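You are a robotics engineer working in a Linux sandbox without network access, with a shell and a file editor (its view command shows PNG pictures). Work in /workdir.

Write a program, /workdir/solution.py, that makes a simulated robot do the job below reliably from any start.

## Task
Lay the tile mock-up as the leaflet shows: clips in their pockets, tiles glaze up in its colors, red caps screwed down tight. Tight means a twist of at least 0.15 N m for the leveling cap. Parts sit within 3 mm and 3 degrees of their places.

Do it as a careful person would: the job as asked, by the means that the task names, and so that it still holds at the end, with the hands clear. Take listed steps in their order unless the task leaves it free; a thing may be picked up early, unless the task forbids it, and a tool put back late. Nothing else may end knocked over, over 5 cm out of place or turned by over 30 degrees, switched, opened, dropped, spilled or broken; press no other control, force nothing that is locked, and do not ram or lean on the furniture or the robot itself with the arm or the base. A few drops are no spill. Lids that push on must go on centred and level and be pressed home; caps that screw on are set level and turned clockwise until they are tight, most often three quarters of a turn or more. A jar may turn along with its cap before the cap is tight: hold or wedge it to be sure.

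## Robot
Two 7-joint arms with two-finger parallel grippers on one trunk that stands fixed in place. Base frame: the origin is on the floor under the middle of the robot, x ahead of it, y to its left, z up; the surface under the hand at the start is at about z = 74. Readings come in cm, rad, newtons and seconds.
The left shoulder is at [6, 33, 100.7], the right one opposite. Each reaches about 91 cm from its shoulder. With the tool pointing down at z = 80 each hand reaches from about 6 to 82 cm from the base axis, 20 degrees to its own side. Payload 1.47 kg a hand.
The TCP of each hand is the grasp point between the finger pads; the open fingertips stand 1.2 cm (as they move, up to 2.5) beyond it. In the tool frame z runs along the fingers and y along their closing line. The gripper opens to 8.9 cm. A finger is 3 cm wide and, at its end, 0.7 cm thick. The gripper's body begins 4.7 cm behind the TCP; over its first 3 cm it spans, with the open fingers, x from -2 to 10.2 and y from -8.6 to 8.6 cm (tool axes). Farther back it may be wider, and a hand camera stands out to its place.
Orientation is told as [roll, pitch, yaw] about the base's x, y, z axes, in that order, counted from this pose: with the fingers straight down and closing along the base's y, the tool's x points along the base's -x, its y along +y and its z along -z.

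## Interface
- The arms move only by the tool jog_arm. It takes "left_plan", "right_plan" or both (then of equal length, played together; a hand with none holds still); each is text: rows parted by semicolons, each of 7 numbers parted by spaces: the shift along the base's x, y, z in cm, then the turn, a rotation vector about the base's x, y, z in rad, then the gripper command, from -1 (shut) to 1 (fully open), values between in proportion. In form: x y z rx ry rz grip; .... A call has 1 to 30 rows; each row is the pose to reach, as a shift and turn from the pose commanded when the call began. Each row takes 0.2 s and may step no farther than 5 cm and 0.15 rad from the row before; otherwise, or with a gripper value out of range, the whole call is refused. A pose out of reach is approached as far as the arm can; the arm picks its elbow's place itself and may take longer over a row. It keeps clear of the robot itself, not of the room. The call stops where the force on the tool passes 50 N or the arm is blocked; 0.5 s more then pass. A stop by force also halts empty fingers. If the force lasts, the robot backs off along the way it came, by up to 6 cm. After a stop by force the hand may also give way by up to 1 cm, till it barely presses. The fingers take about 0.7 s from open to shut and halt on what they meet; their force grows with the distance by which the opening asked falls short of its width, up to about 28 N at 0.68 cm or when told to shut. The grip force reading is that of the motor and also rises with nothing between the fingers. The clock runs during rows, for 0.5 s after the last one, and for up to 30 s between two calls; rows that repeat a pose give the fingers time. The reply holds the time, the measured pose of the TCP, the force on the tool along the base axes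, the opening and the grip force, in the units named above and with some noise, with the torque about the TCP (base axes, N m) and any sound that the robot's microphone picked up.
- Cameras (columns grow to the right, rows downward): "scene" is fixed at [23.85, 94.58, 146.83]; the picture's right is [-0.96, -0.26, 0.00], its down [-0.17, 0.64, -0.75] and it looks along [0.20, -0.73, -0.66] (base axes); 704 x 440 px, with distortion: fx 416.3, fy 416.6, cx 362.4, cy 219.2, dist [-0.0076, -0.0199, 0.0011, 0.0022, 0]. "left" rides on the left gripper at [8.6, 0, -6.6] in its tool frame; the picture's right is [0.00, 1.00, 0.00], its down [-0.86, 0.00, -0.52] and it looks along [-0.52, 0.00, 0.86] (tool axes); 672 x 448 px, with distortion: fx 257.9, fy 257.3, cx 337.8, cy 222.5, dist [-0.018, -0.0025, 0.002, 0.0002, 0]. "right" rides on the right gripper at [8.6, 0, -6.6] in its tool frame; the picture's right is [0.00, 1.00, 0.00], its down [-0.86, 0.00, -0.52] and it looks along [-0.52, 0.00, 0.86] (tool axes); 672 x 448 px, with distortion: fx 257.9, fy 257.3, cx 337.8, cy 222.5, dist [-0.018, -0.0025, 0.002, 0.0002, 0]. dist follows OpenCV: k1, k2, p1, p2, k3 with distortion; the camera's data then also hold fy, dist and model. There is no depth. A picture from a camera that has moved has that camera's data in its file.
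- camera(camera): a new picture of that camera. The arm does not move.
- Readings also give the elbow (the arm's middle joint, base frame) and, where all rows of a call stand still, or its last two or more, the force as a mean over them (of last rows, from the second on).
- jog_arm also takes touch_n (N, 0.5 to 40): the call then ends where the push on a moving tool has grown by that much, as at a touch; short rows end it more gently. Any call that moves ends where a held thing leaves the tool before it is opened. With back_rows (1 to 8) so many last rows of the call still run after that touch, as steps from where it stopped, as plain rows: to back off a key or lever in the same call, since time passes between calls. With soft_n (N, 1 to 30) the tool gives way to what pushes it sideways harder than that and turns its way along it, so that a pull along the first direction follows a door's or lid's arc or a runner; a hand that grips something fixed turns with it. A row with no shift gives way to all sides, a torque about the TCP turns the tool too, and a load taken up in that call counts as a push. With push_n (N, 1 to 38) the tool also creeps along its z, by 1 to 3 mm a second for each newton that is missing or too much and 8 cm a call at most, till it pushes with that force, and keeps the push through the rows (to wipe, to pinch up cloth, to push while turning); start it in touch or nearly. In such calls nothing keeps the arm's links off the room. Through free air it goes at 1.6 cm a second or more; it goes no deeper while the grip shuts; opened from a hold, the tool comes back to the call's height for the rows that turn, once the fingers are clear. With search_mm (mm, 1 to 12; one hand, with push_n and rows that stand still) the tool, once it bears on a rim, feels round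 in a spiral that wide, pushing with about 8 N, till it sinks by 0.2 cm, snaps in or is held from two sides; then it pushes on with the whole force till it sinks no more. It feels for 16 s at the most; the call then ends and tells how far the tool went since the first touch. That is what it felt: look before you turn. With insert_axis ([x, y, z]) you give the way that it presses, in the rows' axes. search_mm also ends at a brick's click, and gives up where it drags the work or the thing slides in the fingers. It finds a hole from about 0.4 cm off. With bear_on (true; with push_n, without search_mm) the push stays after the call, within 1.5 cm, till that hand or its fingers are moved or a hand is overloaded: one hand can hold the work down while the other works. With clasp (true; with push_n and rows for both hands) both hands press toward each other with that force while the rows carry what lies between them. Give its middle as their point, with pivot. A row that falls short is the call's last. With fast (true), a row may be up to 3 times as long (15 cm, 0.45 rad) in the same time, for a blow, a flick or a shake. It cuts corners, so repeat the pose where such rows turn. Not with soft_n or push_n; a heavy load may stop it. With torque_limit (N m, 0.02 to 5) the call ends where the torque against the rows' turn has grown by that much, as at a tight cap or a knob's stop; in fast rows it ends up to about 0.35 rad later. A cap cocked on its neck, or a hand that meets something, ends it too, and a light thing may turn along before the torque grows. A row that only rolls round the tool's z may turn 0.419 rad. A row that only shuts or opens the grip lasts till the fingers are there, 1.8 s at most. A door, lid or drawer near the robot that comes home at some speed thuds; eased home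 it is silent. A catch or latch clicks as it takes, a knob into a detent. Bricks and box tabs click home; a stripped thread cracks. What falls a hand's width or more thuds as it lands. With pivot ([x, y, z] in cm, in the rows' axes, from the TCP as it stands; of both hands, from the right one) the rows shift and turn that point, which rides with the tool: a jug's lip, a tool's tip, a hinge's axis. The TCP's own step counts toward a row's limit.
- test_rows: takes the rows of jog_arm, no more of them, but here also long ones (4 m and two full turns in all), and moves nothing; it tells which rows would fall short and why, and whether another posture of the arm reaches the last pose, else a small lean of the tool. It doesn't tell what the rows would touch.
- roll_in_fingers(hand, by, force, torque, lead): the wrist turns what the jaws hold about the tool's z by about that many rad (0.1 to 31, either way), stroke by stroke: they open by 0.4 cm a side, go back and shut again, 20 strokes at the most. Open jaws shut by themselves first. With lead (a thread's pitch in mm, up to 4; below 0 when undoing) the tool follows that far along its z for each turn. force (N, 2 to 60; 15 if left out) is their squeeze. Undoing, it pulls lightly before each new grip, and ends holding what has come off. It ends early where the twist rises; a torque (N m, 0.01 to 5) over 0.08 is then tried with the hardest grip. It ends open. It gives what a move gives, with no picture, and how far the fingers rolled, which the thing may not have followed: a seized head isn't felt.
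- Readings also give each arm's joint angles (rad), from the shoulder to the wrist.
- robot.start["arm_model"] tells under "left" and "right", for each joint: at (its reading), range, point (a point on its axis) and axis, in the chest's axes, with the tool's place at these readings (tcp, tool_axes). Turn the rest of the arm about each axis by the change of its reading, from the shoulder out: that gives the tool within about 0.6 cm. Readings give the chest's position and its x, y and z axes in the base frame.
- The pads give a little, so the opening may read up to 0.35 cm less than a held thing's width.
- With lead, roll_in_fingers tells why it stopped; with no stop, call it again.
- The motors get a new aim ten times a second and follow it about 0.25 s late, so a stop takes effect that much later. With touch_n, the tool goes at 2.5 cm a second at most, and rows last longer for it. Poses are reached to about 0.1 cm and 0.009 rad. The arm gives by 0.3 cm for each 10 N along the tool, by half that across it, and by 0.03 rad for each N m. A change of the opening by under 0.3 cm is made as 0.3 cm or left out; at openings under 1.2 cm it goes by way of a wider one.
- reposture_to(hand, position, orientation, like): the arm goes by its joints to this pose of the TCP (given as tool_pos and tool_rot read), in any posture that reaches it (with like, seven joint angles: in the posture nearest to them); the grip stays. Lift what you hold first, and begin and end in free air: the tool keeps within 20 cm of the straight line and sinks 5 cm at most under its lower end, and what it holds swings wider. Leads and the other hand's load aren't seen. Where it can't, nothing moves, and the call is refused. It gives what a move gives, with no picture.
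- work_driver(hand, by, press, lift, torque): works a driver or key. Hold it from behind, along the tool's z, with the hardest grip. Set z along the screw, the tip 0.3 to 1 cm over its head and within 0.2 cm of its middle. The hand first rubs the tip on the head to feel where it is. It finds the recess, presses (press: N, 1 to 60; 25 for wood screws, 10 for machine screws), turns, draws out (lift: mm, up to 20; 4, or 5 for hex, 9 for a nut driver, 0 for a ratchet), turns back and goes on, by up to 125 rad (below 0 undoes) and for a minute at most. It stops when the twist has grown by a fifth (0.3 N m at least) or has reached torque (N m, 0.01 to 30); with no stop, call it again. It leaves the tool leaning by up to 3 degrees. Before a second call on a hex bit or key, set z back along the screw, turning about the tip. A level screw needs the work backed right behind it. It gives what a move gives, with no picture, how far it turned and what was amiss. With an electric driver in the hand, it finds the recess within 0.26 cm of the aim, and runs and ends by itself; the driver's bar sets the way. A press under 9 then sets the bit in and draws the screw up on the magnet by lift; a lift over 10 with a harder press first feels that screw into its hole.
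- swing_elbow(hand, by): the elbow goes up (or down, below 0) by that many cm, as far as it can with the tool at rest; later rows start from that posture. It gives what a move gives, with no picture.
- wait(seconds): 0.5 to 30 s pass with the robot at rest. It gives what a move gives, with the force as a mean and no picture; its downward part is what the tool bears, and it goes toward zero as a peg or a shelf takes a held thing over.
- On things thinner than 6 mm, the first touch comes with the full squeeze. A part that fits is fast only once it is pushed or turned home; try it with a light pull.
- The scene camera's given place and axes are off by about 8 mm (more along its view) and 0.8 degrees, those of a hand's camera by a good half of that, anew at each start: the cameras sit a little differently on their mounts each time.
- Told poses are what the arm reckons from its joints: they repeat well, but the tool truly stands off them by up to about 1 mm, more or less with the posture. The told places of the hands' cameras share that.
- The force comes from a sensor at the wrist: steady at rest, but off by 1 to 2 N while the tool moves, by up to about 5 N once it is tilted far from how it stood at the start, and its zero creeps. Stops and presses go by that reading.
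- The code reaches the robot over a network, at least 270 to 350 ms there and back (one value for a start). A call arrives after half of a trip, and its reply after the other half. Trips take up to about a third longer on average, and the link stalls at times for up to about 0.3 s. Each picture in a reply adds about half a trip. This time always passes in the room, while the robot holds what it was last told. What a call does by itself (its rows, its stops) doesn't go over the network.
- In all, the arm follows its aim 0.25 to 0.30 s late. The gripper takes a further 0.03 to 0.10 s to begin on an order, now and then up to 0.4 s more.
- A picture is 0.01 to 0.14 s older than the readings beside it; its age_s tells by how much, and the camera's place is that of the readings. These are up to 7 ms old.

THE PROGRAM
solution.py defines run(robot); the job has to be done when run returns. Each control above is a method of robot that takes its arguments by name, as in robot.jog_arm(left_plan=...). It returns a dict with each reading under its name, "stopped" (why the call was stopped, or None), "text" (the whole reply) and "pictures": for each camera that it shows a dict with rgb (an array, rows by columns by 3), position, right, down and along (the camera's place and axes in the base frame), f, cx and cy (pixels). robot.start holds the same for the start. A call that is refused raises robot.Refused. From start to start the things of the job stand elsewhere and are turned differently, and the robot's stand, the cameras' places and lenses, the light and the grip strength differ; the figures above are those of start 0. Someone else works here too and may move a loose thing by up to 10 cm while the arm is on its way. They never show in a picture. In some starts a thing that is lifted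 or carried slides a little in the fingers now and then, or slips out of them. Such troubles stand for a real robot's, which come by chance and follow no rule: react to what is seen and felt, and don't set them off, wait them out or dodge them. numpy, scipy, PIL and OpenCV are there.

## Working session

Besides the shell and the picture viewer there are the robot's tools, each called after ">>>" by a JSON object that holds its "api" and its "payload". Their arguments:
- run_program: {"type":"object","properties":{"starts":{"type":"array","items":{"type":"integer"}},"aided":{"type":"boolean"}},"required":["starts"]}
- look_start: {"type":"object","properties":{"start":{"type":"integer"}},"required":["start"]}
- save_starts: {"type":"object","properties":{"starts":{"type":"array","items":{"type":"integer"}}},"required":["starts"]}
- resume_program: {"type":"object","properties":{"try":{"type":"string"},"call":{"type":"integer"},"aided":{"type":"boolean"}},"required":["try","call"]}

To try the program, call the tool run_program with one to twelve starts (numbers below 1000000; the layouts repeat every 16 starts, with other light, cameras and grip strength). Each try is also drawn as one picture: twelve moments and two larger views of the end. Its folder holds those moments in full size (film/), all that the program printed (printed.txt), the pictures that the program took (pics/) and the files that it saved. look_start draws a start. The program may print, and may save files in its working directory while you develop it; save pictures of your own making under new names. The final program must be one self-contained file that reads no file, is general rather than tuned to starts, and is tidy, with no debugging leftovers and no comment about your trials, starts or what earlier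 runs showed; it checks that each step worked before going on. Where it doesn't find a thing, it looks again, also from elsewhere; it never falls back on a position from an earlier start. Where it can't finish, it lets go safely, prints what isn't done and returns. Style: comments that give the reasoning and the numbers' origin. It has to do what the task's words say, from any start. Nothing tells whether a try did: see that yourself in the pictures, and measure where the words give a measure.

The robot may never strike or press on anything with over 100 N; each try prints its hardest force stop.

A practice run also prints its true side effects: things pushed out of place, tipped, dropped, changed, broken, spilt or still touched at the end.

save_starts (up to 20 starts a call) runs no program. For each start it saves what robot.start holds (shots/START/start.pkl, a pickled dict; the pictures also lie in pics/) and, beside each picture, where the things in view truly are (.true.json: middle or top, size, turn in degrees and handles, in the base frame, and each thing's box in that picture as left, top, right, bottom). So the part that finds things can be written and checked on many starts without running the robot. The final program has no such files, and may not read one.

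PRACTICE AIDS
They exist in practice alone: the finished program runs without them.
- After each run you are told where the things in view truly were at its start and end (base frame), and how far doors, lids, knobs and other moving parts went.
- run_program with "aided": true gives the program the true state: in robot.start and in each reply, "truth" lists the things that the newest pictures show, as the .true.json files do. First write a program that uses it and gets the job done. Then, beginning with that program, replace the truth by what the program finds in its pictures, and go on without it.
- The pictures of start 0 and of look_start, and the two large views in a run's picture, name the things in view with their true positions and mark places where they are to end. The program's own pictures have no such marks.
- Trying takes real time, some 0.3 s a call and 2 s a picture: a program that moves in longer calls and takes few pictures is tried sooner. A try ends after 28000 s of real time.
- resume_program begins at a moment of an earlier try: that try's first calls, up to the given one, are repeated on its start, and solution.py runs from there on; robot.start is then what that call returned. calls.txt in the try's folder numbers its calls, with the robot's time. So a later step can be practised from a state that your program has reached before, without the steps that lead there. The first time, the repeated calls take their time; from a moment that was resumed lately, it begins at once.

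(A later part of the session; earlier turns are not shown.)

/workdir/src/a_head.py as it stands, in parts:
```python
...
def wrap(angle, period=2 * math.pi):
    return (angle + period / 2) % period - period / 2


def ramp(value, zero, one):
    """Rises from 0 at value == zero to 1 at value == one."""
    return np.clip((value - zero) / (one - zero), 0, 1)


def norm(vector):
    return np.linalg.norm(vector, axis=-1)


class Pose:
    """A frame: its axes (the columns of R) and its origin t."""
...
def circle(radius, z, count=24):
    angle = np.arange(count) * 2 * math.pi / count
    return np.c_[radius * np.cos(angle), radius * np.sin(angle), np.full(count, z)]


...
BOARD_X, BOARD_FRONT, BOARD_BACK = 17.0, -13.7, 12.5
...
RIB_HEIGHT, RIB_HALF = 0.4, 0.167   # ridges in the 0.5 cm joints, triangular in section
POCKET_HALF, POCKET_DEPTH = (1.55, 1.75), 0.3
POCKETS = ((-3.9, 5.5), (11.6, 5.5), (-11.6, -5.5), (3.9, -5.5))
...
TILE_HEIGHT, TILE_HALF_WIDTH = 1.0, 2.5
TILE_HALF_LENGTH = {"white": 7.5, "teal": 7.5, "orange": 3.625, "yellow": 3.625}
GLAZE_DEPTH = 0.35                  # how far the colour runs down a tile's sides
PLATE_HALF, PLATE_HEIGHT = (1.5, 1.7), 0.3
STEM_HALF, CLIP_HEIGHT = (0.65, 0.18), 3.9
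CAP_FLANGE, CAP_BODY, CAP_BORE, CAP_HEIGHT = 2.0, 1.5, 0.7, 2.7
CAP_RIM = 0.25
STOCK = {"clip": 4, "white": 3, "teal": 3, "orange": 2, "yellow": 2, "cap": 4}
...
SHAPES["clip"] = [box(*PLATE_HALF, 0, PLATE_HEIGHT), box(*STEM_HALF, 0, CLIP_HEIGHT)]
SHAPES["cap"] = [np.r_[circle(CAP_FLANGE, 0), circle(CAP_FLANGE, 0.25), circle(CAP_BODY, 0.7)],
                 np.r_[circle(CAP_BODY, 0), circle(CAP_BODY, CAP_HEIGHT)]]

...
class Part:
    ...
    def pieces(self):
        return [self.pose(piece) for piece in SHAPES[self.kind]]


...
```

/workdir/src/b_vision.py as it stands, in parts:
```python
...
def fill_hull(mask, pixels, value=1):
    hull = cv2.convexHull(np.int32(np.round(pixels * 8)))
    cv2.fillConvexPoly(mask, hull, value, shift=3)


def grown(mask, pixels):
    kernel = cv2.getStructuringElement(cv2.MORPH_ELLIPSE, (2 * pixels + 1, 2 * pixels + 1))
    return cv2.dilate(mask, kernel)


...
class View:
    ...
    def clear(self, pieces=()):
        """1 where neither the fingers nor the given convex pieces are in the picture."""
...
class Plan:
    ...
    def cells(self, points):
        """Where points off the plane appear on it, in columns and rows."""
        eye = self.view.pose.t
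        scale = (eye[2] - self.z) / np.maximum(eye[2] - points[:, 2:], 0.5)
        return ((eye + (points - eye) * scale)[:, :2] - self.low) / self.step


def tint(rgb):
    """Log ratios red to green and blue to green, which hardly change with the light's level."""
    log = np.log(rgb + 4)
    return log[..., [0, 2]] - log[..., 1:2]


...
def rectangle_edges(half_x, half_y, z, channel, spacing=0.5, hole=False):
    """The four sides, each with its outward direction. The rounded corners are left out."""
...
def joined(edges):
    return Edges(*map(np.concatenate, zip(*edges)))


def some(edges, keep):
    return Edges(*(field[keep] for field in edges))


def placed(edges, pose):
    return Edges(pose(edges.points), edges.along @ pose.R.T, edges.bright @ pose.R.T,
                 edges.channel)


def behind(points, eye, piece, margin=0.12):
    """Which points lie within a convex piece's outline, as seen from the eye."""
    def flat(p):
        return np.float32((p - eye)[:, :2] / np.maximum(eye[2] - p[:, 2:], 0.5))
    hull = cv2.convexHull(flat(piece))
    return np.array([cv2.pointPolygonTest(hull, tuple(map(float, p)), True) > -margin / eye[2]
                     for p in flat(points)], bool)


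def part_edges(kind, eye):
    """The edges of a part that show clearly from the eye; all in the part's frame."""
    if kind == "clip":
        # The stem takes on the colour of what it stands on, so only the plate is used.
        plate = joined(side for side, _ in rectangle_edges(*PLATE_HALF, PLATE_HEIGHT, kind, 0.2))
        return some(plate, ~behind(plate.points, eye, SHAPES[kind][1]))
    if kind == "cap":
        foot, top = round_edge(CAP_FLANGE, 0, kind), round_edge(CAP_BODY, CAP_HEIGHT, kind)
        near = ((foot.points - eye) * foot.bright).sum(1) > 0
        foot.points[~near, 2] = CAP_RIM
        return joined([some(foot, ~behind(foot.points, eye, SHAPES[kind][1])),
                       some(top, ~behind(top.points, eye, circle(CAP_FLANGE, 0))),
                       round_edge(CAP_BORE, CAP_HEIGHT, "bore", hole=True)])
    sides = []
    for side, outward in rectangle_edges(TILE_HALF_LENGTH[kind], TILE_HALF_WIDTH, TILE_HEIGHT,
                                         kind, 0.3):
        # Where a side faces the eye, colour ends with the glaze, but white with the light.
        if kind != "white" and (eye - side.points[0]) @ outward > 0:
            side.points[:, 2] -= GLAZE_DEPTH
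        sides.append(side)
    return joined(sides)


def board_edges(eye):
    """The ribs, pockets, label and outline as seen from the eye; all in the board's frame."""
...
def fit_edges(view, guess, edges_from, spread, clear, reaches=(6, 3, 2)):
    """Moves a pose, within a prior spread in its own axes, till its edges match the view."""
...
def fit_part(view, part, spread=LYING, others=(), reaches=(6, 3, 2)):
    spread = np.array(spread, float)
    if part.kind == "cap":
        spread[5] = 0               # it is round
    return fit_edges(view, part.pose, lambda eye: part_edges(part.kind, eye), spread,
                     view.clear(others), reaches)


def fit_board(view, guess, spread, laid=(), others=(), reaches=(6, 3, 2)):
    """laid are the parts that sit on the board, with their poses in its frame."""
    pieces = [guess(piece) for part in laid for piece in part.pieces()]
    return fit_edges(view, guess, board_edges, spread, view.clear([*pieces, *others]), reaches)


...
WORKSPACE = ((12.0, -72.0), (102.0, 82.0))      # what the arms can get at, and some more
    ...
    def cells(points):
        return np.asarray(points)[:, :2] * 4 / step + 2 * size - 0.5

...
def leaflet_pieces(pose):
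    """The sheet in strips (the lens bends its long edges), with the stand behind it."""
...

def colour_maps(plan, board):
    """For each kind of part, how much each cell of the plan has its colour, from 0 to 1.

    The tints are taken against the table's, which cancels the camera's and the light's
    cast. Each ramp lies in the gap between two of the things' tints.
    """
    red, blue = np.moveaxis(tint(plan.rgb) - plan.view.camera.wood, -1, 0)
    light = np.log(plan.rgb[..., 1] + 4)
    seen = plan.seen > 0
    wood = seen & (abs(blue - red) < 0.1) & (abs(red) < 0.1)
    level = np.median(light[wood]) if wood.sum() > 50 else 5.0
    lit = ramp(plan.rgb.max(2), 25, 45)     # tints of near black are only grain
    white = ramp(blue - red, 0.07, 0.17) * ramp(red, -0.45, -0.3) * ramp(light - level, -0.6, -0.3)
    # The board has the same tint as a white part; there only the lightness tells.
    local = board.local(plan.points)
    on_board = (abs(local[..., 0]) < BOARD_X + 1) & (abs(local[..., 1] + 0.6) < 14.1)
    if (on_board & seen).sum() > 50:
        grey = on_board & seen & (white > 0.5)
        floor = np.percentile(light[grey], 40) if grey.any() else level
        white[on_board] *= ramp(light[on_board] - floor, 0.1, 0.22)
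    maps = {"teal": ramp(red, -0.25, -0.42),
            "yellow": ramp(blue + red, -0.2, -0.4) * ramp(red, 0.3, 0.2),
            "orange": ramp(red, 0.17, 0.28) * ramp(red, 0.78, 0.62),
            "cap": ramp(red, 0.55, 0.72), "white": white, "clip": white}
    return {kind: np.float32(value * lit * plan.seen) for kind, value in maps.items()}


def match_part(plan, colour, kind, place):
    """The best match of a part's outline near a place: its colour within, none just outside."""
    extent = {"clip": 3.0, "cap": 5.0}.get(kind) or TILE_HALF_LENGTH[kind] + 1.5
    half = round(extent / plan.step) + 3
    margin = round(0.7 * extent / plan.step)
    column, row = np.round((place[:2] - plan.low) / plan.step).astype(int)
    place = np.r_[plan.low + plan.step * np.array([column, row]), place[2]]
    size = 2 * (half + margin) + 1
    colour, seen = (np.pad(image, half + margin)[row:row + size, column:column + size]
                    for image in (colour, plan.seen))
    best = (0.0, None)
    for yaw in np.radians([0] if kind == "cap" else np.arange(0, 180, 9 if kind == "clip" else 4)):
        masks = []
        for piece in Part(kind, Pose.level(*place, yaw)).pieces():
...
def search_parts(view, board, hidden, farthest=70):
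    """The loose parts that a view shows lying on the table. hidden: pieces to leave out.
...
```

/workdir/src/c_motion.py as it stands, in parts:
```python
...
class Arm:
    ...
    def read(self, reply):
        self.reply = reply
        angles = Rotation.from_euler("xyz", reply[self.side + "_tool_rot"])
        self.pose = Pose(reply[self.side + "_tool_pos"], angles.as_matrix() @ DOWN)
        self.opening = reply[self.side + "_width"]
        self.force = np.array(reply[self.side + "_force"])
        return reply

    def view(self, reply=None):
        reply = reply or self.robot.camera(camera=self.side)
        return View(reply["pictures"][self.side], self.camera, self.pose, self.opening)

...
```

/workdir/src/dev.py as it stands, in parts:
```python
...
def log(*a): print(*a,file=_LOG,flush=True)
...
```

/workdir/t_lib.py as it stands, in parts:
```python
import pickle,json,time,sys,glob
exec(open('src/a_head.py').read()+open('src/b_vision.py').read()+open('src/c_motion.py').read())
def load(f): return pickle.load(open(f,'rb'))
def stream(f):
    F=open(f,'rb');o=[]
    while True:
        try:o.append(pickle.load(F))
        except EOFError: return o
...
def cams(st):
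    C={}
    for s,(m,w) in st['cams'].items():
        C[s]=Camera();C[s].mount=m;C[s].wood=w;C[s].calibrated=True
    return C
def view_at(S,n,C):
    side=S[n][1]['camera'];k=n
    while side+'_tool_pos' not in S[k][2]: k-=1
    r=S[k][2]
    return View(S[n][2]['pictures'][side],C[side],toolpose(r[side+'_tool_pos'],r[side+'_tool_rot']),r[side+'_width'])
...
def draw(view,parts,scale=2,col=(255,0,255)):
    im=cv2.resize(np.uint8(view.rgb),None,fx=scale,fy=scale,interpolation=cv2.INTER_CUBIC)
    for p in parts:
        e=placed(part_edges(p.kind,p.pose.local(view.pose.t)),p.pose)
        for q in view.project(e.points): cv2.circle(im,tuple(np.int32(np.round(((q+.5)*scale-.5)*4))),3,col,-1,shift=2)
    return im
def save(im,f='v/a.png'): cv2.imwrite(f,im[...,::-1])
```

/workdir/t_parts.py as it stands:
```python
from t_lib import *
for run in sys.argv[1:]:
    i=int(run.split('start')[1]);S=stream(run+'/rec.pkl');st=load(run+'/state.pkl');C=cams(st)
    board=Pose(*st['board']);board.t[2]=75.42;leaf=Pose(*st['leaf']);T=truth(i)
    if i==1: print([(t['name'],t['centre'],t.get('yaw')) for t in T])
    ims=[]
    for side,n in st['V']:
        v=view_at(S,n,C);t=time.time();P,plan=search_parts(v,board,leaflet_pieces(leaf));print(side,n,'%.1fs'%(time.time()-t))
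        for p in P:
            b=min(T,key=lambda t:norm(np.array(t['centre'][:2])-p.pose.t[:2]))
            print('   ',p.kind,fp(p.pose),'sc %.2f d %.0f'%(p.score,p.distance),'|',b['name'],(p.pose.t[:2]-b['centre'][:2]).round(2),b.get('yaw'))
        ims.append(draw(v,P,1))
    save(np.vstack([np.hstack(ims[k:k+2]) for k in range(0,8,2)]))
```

View /workdir/v/a.png

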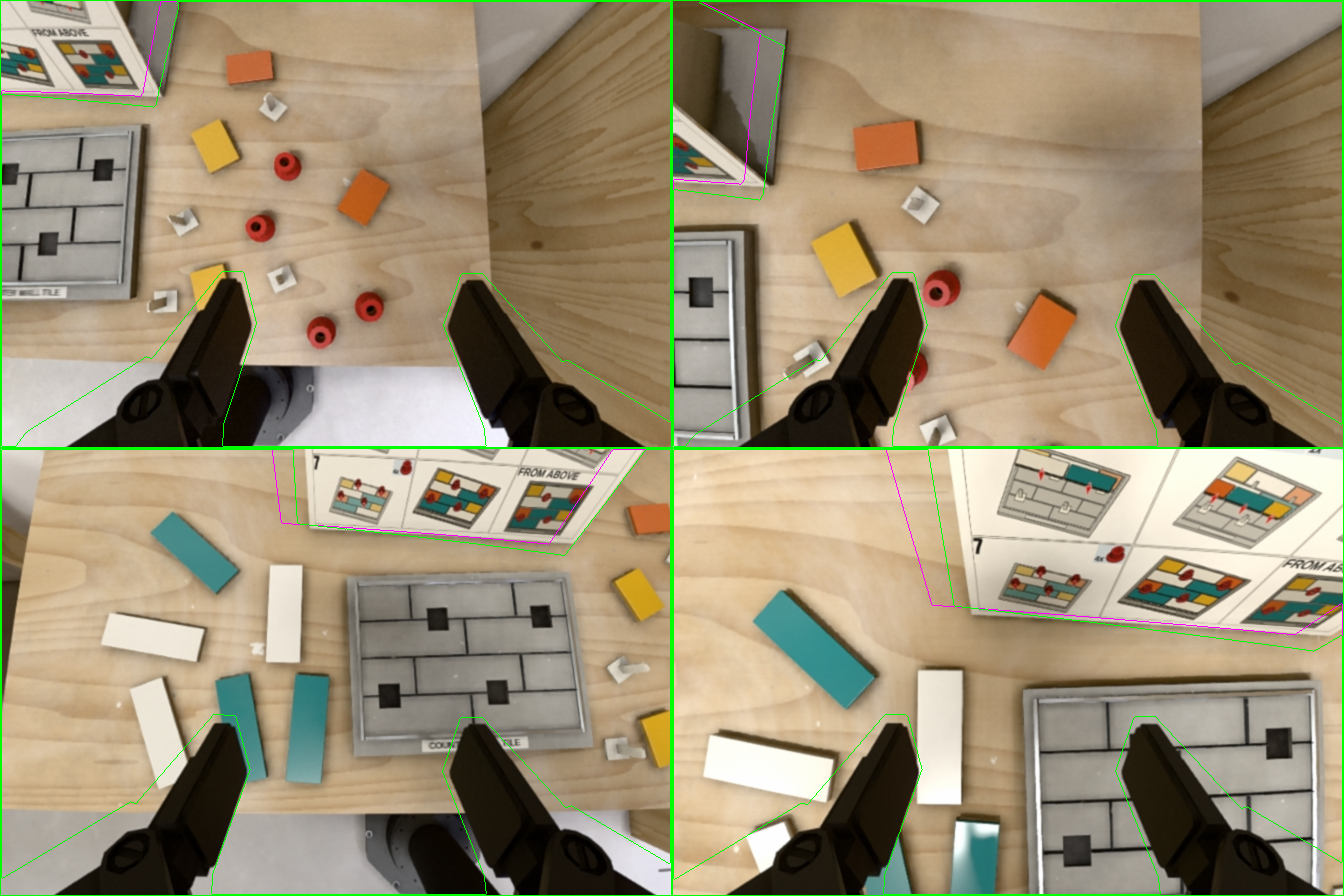

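```bash
cd /workdir && python3 - <<'E'
def sub(f,*pairs):
    s=open(f).read()
    for a,b in pairs:
        assert a in s,(f,a)
        s=s.replace(a,b)
    open(f,'w').write(s)
sub('src/a_head.py',
 ('POCKET_HALF, POCKET_DEPTH = (1.55, 1.75), 0.3','POCKET_HALF, POCKET_DEPTH = (1.55, 1.75), 0.4'),
 ('GLAZE_DEPTH = 0.35                  # how far the colour runs down a tile\'s sides','GLAZE_INSET, GLAZE_DEPTH = 0.03, 0.13       # the colour ends on the tile\'s rounded edge'),
 ('(1.5, 1.7), 0.3','(1.5, 1.7), 0.38'),
 ('CAP_FLANGE, CAP_BODY, CAP_BORE, CAP_HEIGHT = 2.0, 1.5, 0.7, 2.7\nCAP_RIM = 0.25','CAP_FLANGE, CAP_BODY, CAP_BORE = 2.07, 1.45, 0.72       # radii\nCAP_RIM, CAP_CONE, CAP_HEIGHT = 0.35, 0.75, 2.7         # heights'),
 ('''[np.r_[circle(CAP_FLANGE, 0), circle(CAP_FLANGE, 0.25), circle(CAP_BODY, 0.7)],
                 np.r_''','''[np.r_[circle(CAP_FLANGE, 0), circle(CAP_FLANGE, CAP_RIM),
                       circle(CAP_BODY, CAP_CONE)],
                 np.r_'''),
)
sub('src/b_vision.py',
 ('''    hull = cv2.convexHull(flat(piece))
    return np.array([cv2.pointPolygonTest(hull, tuple(map(float, p)), True) > -margin / eye[2]
                     for p in flat(points)], bool)
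''','''    corners = cv2.convexHull(flat(piece))[:, 0]
    sides = np.roll(corners, -1, 0) - corners
    inward = sides[:, ::-1] * (-1, 1) / (norm(sides)[:, None] + 1e-9)
    return ((flat(points)[:, None] - corners) * inward).sum(2).min(1) > -margin / eye[2]
'''),
 ('''        plate = joined(side for side, _ in rectangle_edges(*PLATE_HALF, PLATE_HEIGHT, kind, 0.2))
''','''        # The plate's own sides may look white or dark, which matters from nearby.
        plate = joined(side for side, outward in rectangle_edges(*PLATE_HALF, PLATE_HEIGHT, kind, 0.2)
                       if norm(eye) > 28 or (eye - side.points[0]) @ outward < 0.15 * eye[2])
'''),
 ('''    for side, outward in rectangle_edges(TILE_HALF_LENGTH[kind], TILE_HALF_WIDTH, TILE_HEIGHT,
                                         kind, 0.3):''','''    for side, outward in rectangle_edges(TILE_HALF_LENGTH[kind] - GLAZE_INSET,
                                         TILE_HALF_WIDTH - GLAZE_INSET, TILE_HEIGHT, kind, 0.3):'''),
 ('''    pieces = [guess(piece) for part in laid for piece in part.pieces()]
    return fit_edges(view, guess, board_edges, spread, view.clear([*pieces, *others]), reaches)
''','''    def edges_from(eye):
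        edges = joined([board_edges(eye)] + [
            placed(part_edges(part.kind, part.pose.local(eye)), part.pose)
            for part in laid if part.kind in TILE_HALF_LENGTH])
        for piece in (piece for part in laid for piece in part.pieces()):
            lower = edges.points[:, 2] < piece[:, 2].max() - 0.3
            edges = some(edges, ~(lower & behind(edges.points, eye, piece)))
        return edges

    return fit_edges(view, guess, edges_from, spread, view.clear(others), reaches)
'''),
)
s=open('src/b_vision.py').read()
i=s.index('def colour_maps')
s=s[:i]+'''def colour_maps(plan, board):
    """For each kind of part, and for the table, how much each cell has its colour (0 to 1).

    The tints are taken against the table's, which cancels the camera's and the light's
    cast. Each ramp lies in the gap between two of the things' tints.
    """
    red, blue = np.moveaxis(tint(plan.rgb) - plan.view.camera.wood, -1, 0)
    light = np.log(plan.rgb[..., 1] + 4)
    seen = plan.seen > 0
    wood = seen & (abs(blue - red) < 0.1) & (abs(red) < 0.1)
    level = np.median(light[wood]) if wood.sum() > 50 else 5.0
    lit = ramp(plan.rgb.max(2), 25, 45)     # tints of near black are only grain
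    white = ramp(blue - red, 0.07, 0.17) * ramp(red, -0.45, -0.3) * ramp(light - level, -0.6, -0.3)
    # The board has the same tint as a white part; there only the lightness tells.
    local = board.local(plan.points)
    on_board = (abs(local[..., 0]) < BOARD_X + 1) & (abs(local[..., 1] + 0.6) < 14.1)
    if (on_board & seen).sum() > 50:
        grey = on_board & seen & (white > 0.5)
        floor = np.percentile(light[grey], 40) if grey.any() else level
        white[on_board] *= ramp(light[on_board] - floor, 0.1, 0.22)
    maps = {"teal": ramp(red, -0.25, -0.42),
            "yellow": ramp(blue + red, -0.2, -0.4) * ramp(red, 0.3, 0.2),
            "orange": ramp(red, 0.17, 0.28) * ramp(red, 0.78, 0.62),
            "cap": ramp(red, 0.55, 0.72), "white": white, "clip": white}
    maps["table"] = 1 - np.max(list(maps.values()), 0)
    return {kind: np.float32(value * lit * plan.seen) for kind, value in maps.items()}


class Search(Plan):
    """The search of one view for parts that rest at a height. hidden: pieces to leave out."""

    def __init__(self, view, board, height, hidden):
        eye = view.pose.t
        # Flatter than about 25 degrees, a look tells little.
        radius = min(70, 2.1 * (eye[2] - height))
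        super().__init__(view, np.maximum(WORKSPACE[0], eye[:2] - radius),
                         np.minimum(WORKSPACE[1], eye[:2] + radius), height + 0.5, 0.2, hidden)
        self.height, self.hidden = height, hidden
        self.maps = colour_maps(self, board)

    def masks(self, part, corner=(0, 0), shape=None):
        """The cells that must have a part's colour, and those round it that must not."""
        masks = []
        for piece in part.pieces():
            masks.append(np.zeros(shape or self.seen.shape, np.uint8))
            glazed = part.kind in TILE_HALF_LENGTH
            fill_hull(masks[-1], self.cells(piece[1::2] if glazed else piece) - corner)
        whole = np.max(masks, 0)
        inside = masks[0] * (1 - masks[1]) if part.kind == "clip" else whole
        return inside, grown(whole, 4) - grown(whole, 1)

    def share(self, name, mask):
        """How much of the mask's cells in view have a colour; 0 if few are in view."""
        return float((self.maps[name] * mask).sum() / max((self.seen * mask).sum(), 20))

    def is_gone(self, part):
        """Whether the bare table shows where the part was."""
        inside, _ = self.masks(part)
        return (norm(part.pose.t - self.view.pose.t) < 55 and self.share("table", inside) > 0.6
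                and (self.seen * inside).sum() > 0.5 * inside.sum())

    def match(self, kind, place):
        """The best match of a part's outline near a place. Returns (score, pose)."""
        colour = self.maps[kind]
        if kind in TILE_HALF_LENGTH:
            colour = np.maximum(colour, self.maps["white"])     # glare whitens a glaze
        extent = {"clip": 3.0, "cap": 5.0}.get(kind) or TILE_HALF_LENGTH[kind] + 1.5
        half, margin = round(extent / self.step) + 3, round(0.7 * extent / self.step)
        column, row = np.round((place - self.low) / self.step).astype(int)
        place = np.r_[self.low + self.step * np.array([column, row]), self.height]
        size = 2 * (half + margin) + 1
        images = [np.pad(image, half + margin)[row:row + size, column:column + size]
                  for image in (colour, self.seen)]
        best = (0.0, None)
        for yaw in np.radians(np.arange(0, 180, {"cap": 180, "clip": 9}.get(kind, 4))):
            inside, outside = self.masks(Part(kind, Pose.level(*place, yaw)),
                                         (column - half, row - half), (2 * half + 1,) * 2)
            sums = [cv2.matchTemplate(image, np.float32(mask), cv2.TM_CCORR)
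                    for mask in (inside, outside) for image in images]
            # 70 % of the part and half of its surroundings must be in view to count in full.
            score = (sums[0] / np.maximum(sums[1], 0.7 * inside.sum())
                     - sums[2] / np.maximum(sums[3], 1)) * ramp(sums[3] / outside.sum(), 0, 0.5)
            j, i = np.unravel_index(score.argmax(), score.shape)
            if score[j, i] > best[0]:
                shift = self.step * np.array([i - margin, j - margin, 0])
                best = (float(score[j, i]), Pose.level(*(place + shift), yaw))
        return best

    def has_colour(self, part):
        inside, outside = self.masks(part)
        if part.kind not in ("white", "clip"):
            return self.share(part.kind, inside) > 0.12
        # The floor and the stand have the tint of white, but don't stand out as lighter.
        light = [np.median(self.rgb[..., 2][mask * self.seen > 0]) if (mask * self.seen).any()
                 else 0 for mask in (inside, outside)]
        return light[0] > 1.12 * light[1] and all(
            self.share(other, inside) < 0.1 for other in ("teal", "orange", "yellow"))

    def refined(self, part):
        """The part fitted to the picture's edges, or None if they don't bear it out."""
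        # A clip's plate is nearly square; only its edges tell which way the stem runs.
        turns = (0, math.pi / 2) if part.kind == "clip" else (0,)
        fit = max((fit_part(self.view, Part(part.kind, part.pose * Pose.level(0, 0, 0, yaw)),
                            others=self.hidden, reaches=(5, 3, 2)) for yaw in turns),
                  key=lambda fit: fit.share)
        fitted = Part(part.kind, fit.pose, part.score * fit.share,
                      norm(fit.pose.t - self.view.pose.t))
        if fit.share > 0.55 and norm(fit.pose.t - part.pose.t) < 1 and self.has_colour(fitted):
            return fitted
        return None

    def parts(self):
        found = []
        for kind in STOCK:
            least, most = {"clip": (3, 45), "cap": (6, 120)}.get(kind) or (
                1.5 * TILE_HALF_LENGTH[kind], 50 * TILE_HALF_LENGTH[kind])
            width = 9 if kind == "white" else 3     # clips and streaks are too thin for tiles
            blobs = cv2.morphologyEx(np.uint8(self.maps[kind] > 0.5), cv2.MORPH_OPEN,
                                     np.ones((width, width)))
            _, _, stats, centres = cv2.connectedComponentsWithStats(blobs)
            for area, centre in zip(stats[1:, 4] * self.step ** 2, centres[1:]):
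                if least < area < most:
                    score, pose = self.match(kind, self.low + centre * self.step)
                    part = score > 0.45 and self.refined(Part(kind, pose, score))
                    if part and part.score > 0.45 and part.distance < 70:
                        found.append(part)
        # Two parts can't lie in one place; a spot of glare on a tile may pass for a clip.
        found.sort(key=lambda part: -part.score - 0.3 * (part.kind != "clip"))
        kept = []
        for part in found:
            if not any(overlap(part, other) for other in kept):
                kept.append(part)
        return kept


def overlap(a, b):
    """Whether two parts' footprints share more than a sliver."""
    outlines = [cv2.convexHull(np.float32(part.pieces()[0][:, :2])) for part in (a, b)]
    return cv2.intersectConvexConvex(*outlines)[0] > 2.0


'''
open('src/b_vision.py','w').write(s)
sub('t_parts.py',("P,plan=search_parts(v,board,leaflet_pieces(leaf))","P=Search(v,board,74.02,leaflet_pieces(leaf)).parts()"),("b['name'],(p.pose","b['name'][:13],(p.pose"),
 ("        for p in P:\n","        print('   ',sorted(p.kind[:2] for p in P))\n        for p in P:\n"),
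 ("            print('   ',p.kind","            if p.score<.75 or p.kind!='cap' and (norm(p.pose.t[:2]-b['centre'][:2])>.6 or abs(wrap(p.pose.yaw-math.radians(b['yaw']),math.pi))>.06): print('   ',p.kind"))
E
python3 t_parts.py runs/008_start6 runs/008_start1 | cut -c1-150
```

```text
right 30 1.7s
    ['ca', 'ca', 'ca', 'ca', 'cl', 'cl', 'cl', 'cl', 'or', 'or', 'wh', 'ye']
    white (85.26 -2.46 74.02 y177.0 t0.0) sc 0.51 d 58 | half tile [ 2.36 15.54] 97.0
right 32 0.7s
    ['ca', 'ca', 'ca', 'cl', 'cl', 'cl', 'ye']
right 34 1.2s
    ['ca', 'ca', 'ca', 'ca', 'cl', 'cl', 'cl', 'cl', 'or', 'or', 'wh', 'ye', 'ye']
    white (88.55 -2.49 74.02 y-3.1 t0.0) sc 0.66 d 58 | half tile [ 5.65 15.51] 97.0
right 36 0.9s
    ['ca', 'cl', 'cl', 'cl', 'or', 'or', 'wh', 'ye']
    white (89.33 -2.92 74.02 y-3.0 t0.0) sc 0.66 d 45 | half tile [ 6.43 15.08] 97.0
    cap (66.50 -24.57 74.02 y-0.0 t0.0) sc 0.64 d 32 | leveling clip [-9.6  -2.67] 144.0
    clip (57.93 -9.28 74.02 y32.5 t0.0) sc 0.67 d 41 | leveling clip [-0.07  0.02] 32.0
left 39 2.7s
    ['cl', 'cl', 'te', 'te', 'te', 'wh', 'wh', 'wh', 'wh', 'ye', 'ye']
    white (90.49 -10.71 74.02 y140.3 t0.0) sc 0.55 d 69 | half tile [7.59 7.29] 97.0
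    clip (58.17 -9.34 74.02 y32.8 t0.0) sc 0.74 d 57 | leveling clip [ 0.17 -0.04] 32.0
left 41 1.4s
    ['te', 'te', 'wh']
left 43 1.7s
    ['te', 'te', 'te', 'wh', 'wh', 'wh']
    teal (75.90 55.67 74.02 y47.7 t0.0) sc 0.95 d 59 | wall tile [-0.6  -0.13] -133.0
    white (46.21 57.78 74.02 y20.9 t0.0) sc 0.45 d 51 | wall tile [-2.79 -1.12] 21.0
left 45 1.3s
    ['te', 'te', 'wh', 'wh']
    teal (49.63 37.56 74.02 y176.3 t0.0) sc 0.70 d 38 | wall tile [ 0.03 -0.14] -4.0
[('mock-up board', [52.4, 15.0, 74.9], -90.0), ('half tile', [60.6, -20.5, 74.5], -167.0), ('wall tile', [76.7, 61.3, 74.5], 132.0), ('half tile', [71
right 31 1.5s
    ['ca', 'ca', 'ca', 'cl', 'cl', 'cl', 'or', 'ye', 'ye']
right 33 0.6s
    ['ca', 'ca', 'ca', 'cl', 'ye']
right 35 1.1s
    ['ca', 'ca', 'ca', 'ca', 'cl', 'cl', 'cl', 'ye', 'ye']
    cap (42.84 -10.99 74.02 y-0.0 t0.0) sc 0.71 d 34 | leveling clip [-7.36 -4.59] -87.0
right 37 0.8s
    ['ca', 'ca', 'ca', 'cl', 'cl', 'cl']
    cap (50.53 -24.99 74.02 y-0.0 t0.0) sc 0.54 d 39 | leveling cap [-2.27  9.61] 27.0
    clip (58.02 -21.54 74.02 y14.5 t0.0) sc 0.63 d 36 | half tile [-2.58 -1.04] -167.0
left 40 3.6s
    ['ca', 'cl', 'cl', 'or', 'or', 'te', 'te', 'wh', 'wh', 'wh', 'ye']
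left 42 1.4s
    ['te', 'te', 'wh']
left 44 1.9s
    ['or', 'or', 'te', 'te', 'te', 'wh', 'wh', 'wh']
left 46 1.4s
    ['cl', 'cl', 'or', 'or', 'wh', 'wh']
    clip (52.28 69.49 74.02 y40.7 t0.0) sc 0.60 d 53 | wall tile [4.58 3.99] -139.0
```

```bash
cd /workdir && cat > t_dbg.py <<'E'
from t_lib import *
ims=[]
for run,n in (('runs/008_start6',45),('runs/008_start1',37),('runs/008_start1',46)):
    S=stream(run+'/rec.pkl');st=load(run+'/state.pkl');C=cams(st);board=Pose(*st['board']);board.t[2]=75.42;leaf=Pose(*st['leaf'])
    v=view_at(S,n,C);s=Search(v,board,74.02,leaflet_pieces(leaf));P=s.parts()
    m=np.uint8(255*np.dstack([s.maps['orange']+s.maps['white']+s.maps['yellow'],s.maps['teal']+s.maps['white']+s.maps['yellow'],s.maps['white']+s.maps['cap']]).clip(0,1));m[s.seen==0]=60
    ims.append(np.hstack([draw(v,P,1),cv2.resize(np.rot90(m)[:,::-1].copy(),(448,448))]))
save(np.vstack(ims))
E
python3 t_dbg.py
```

```text
(no output)
```

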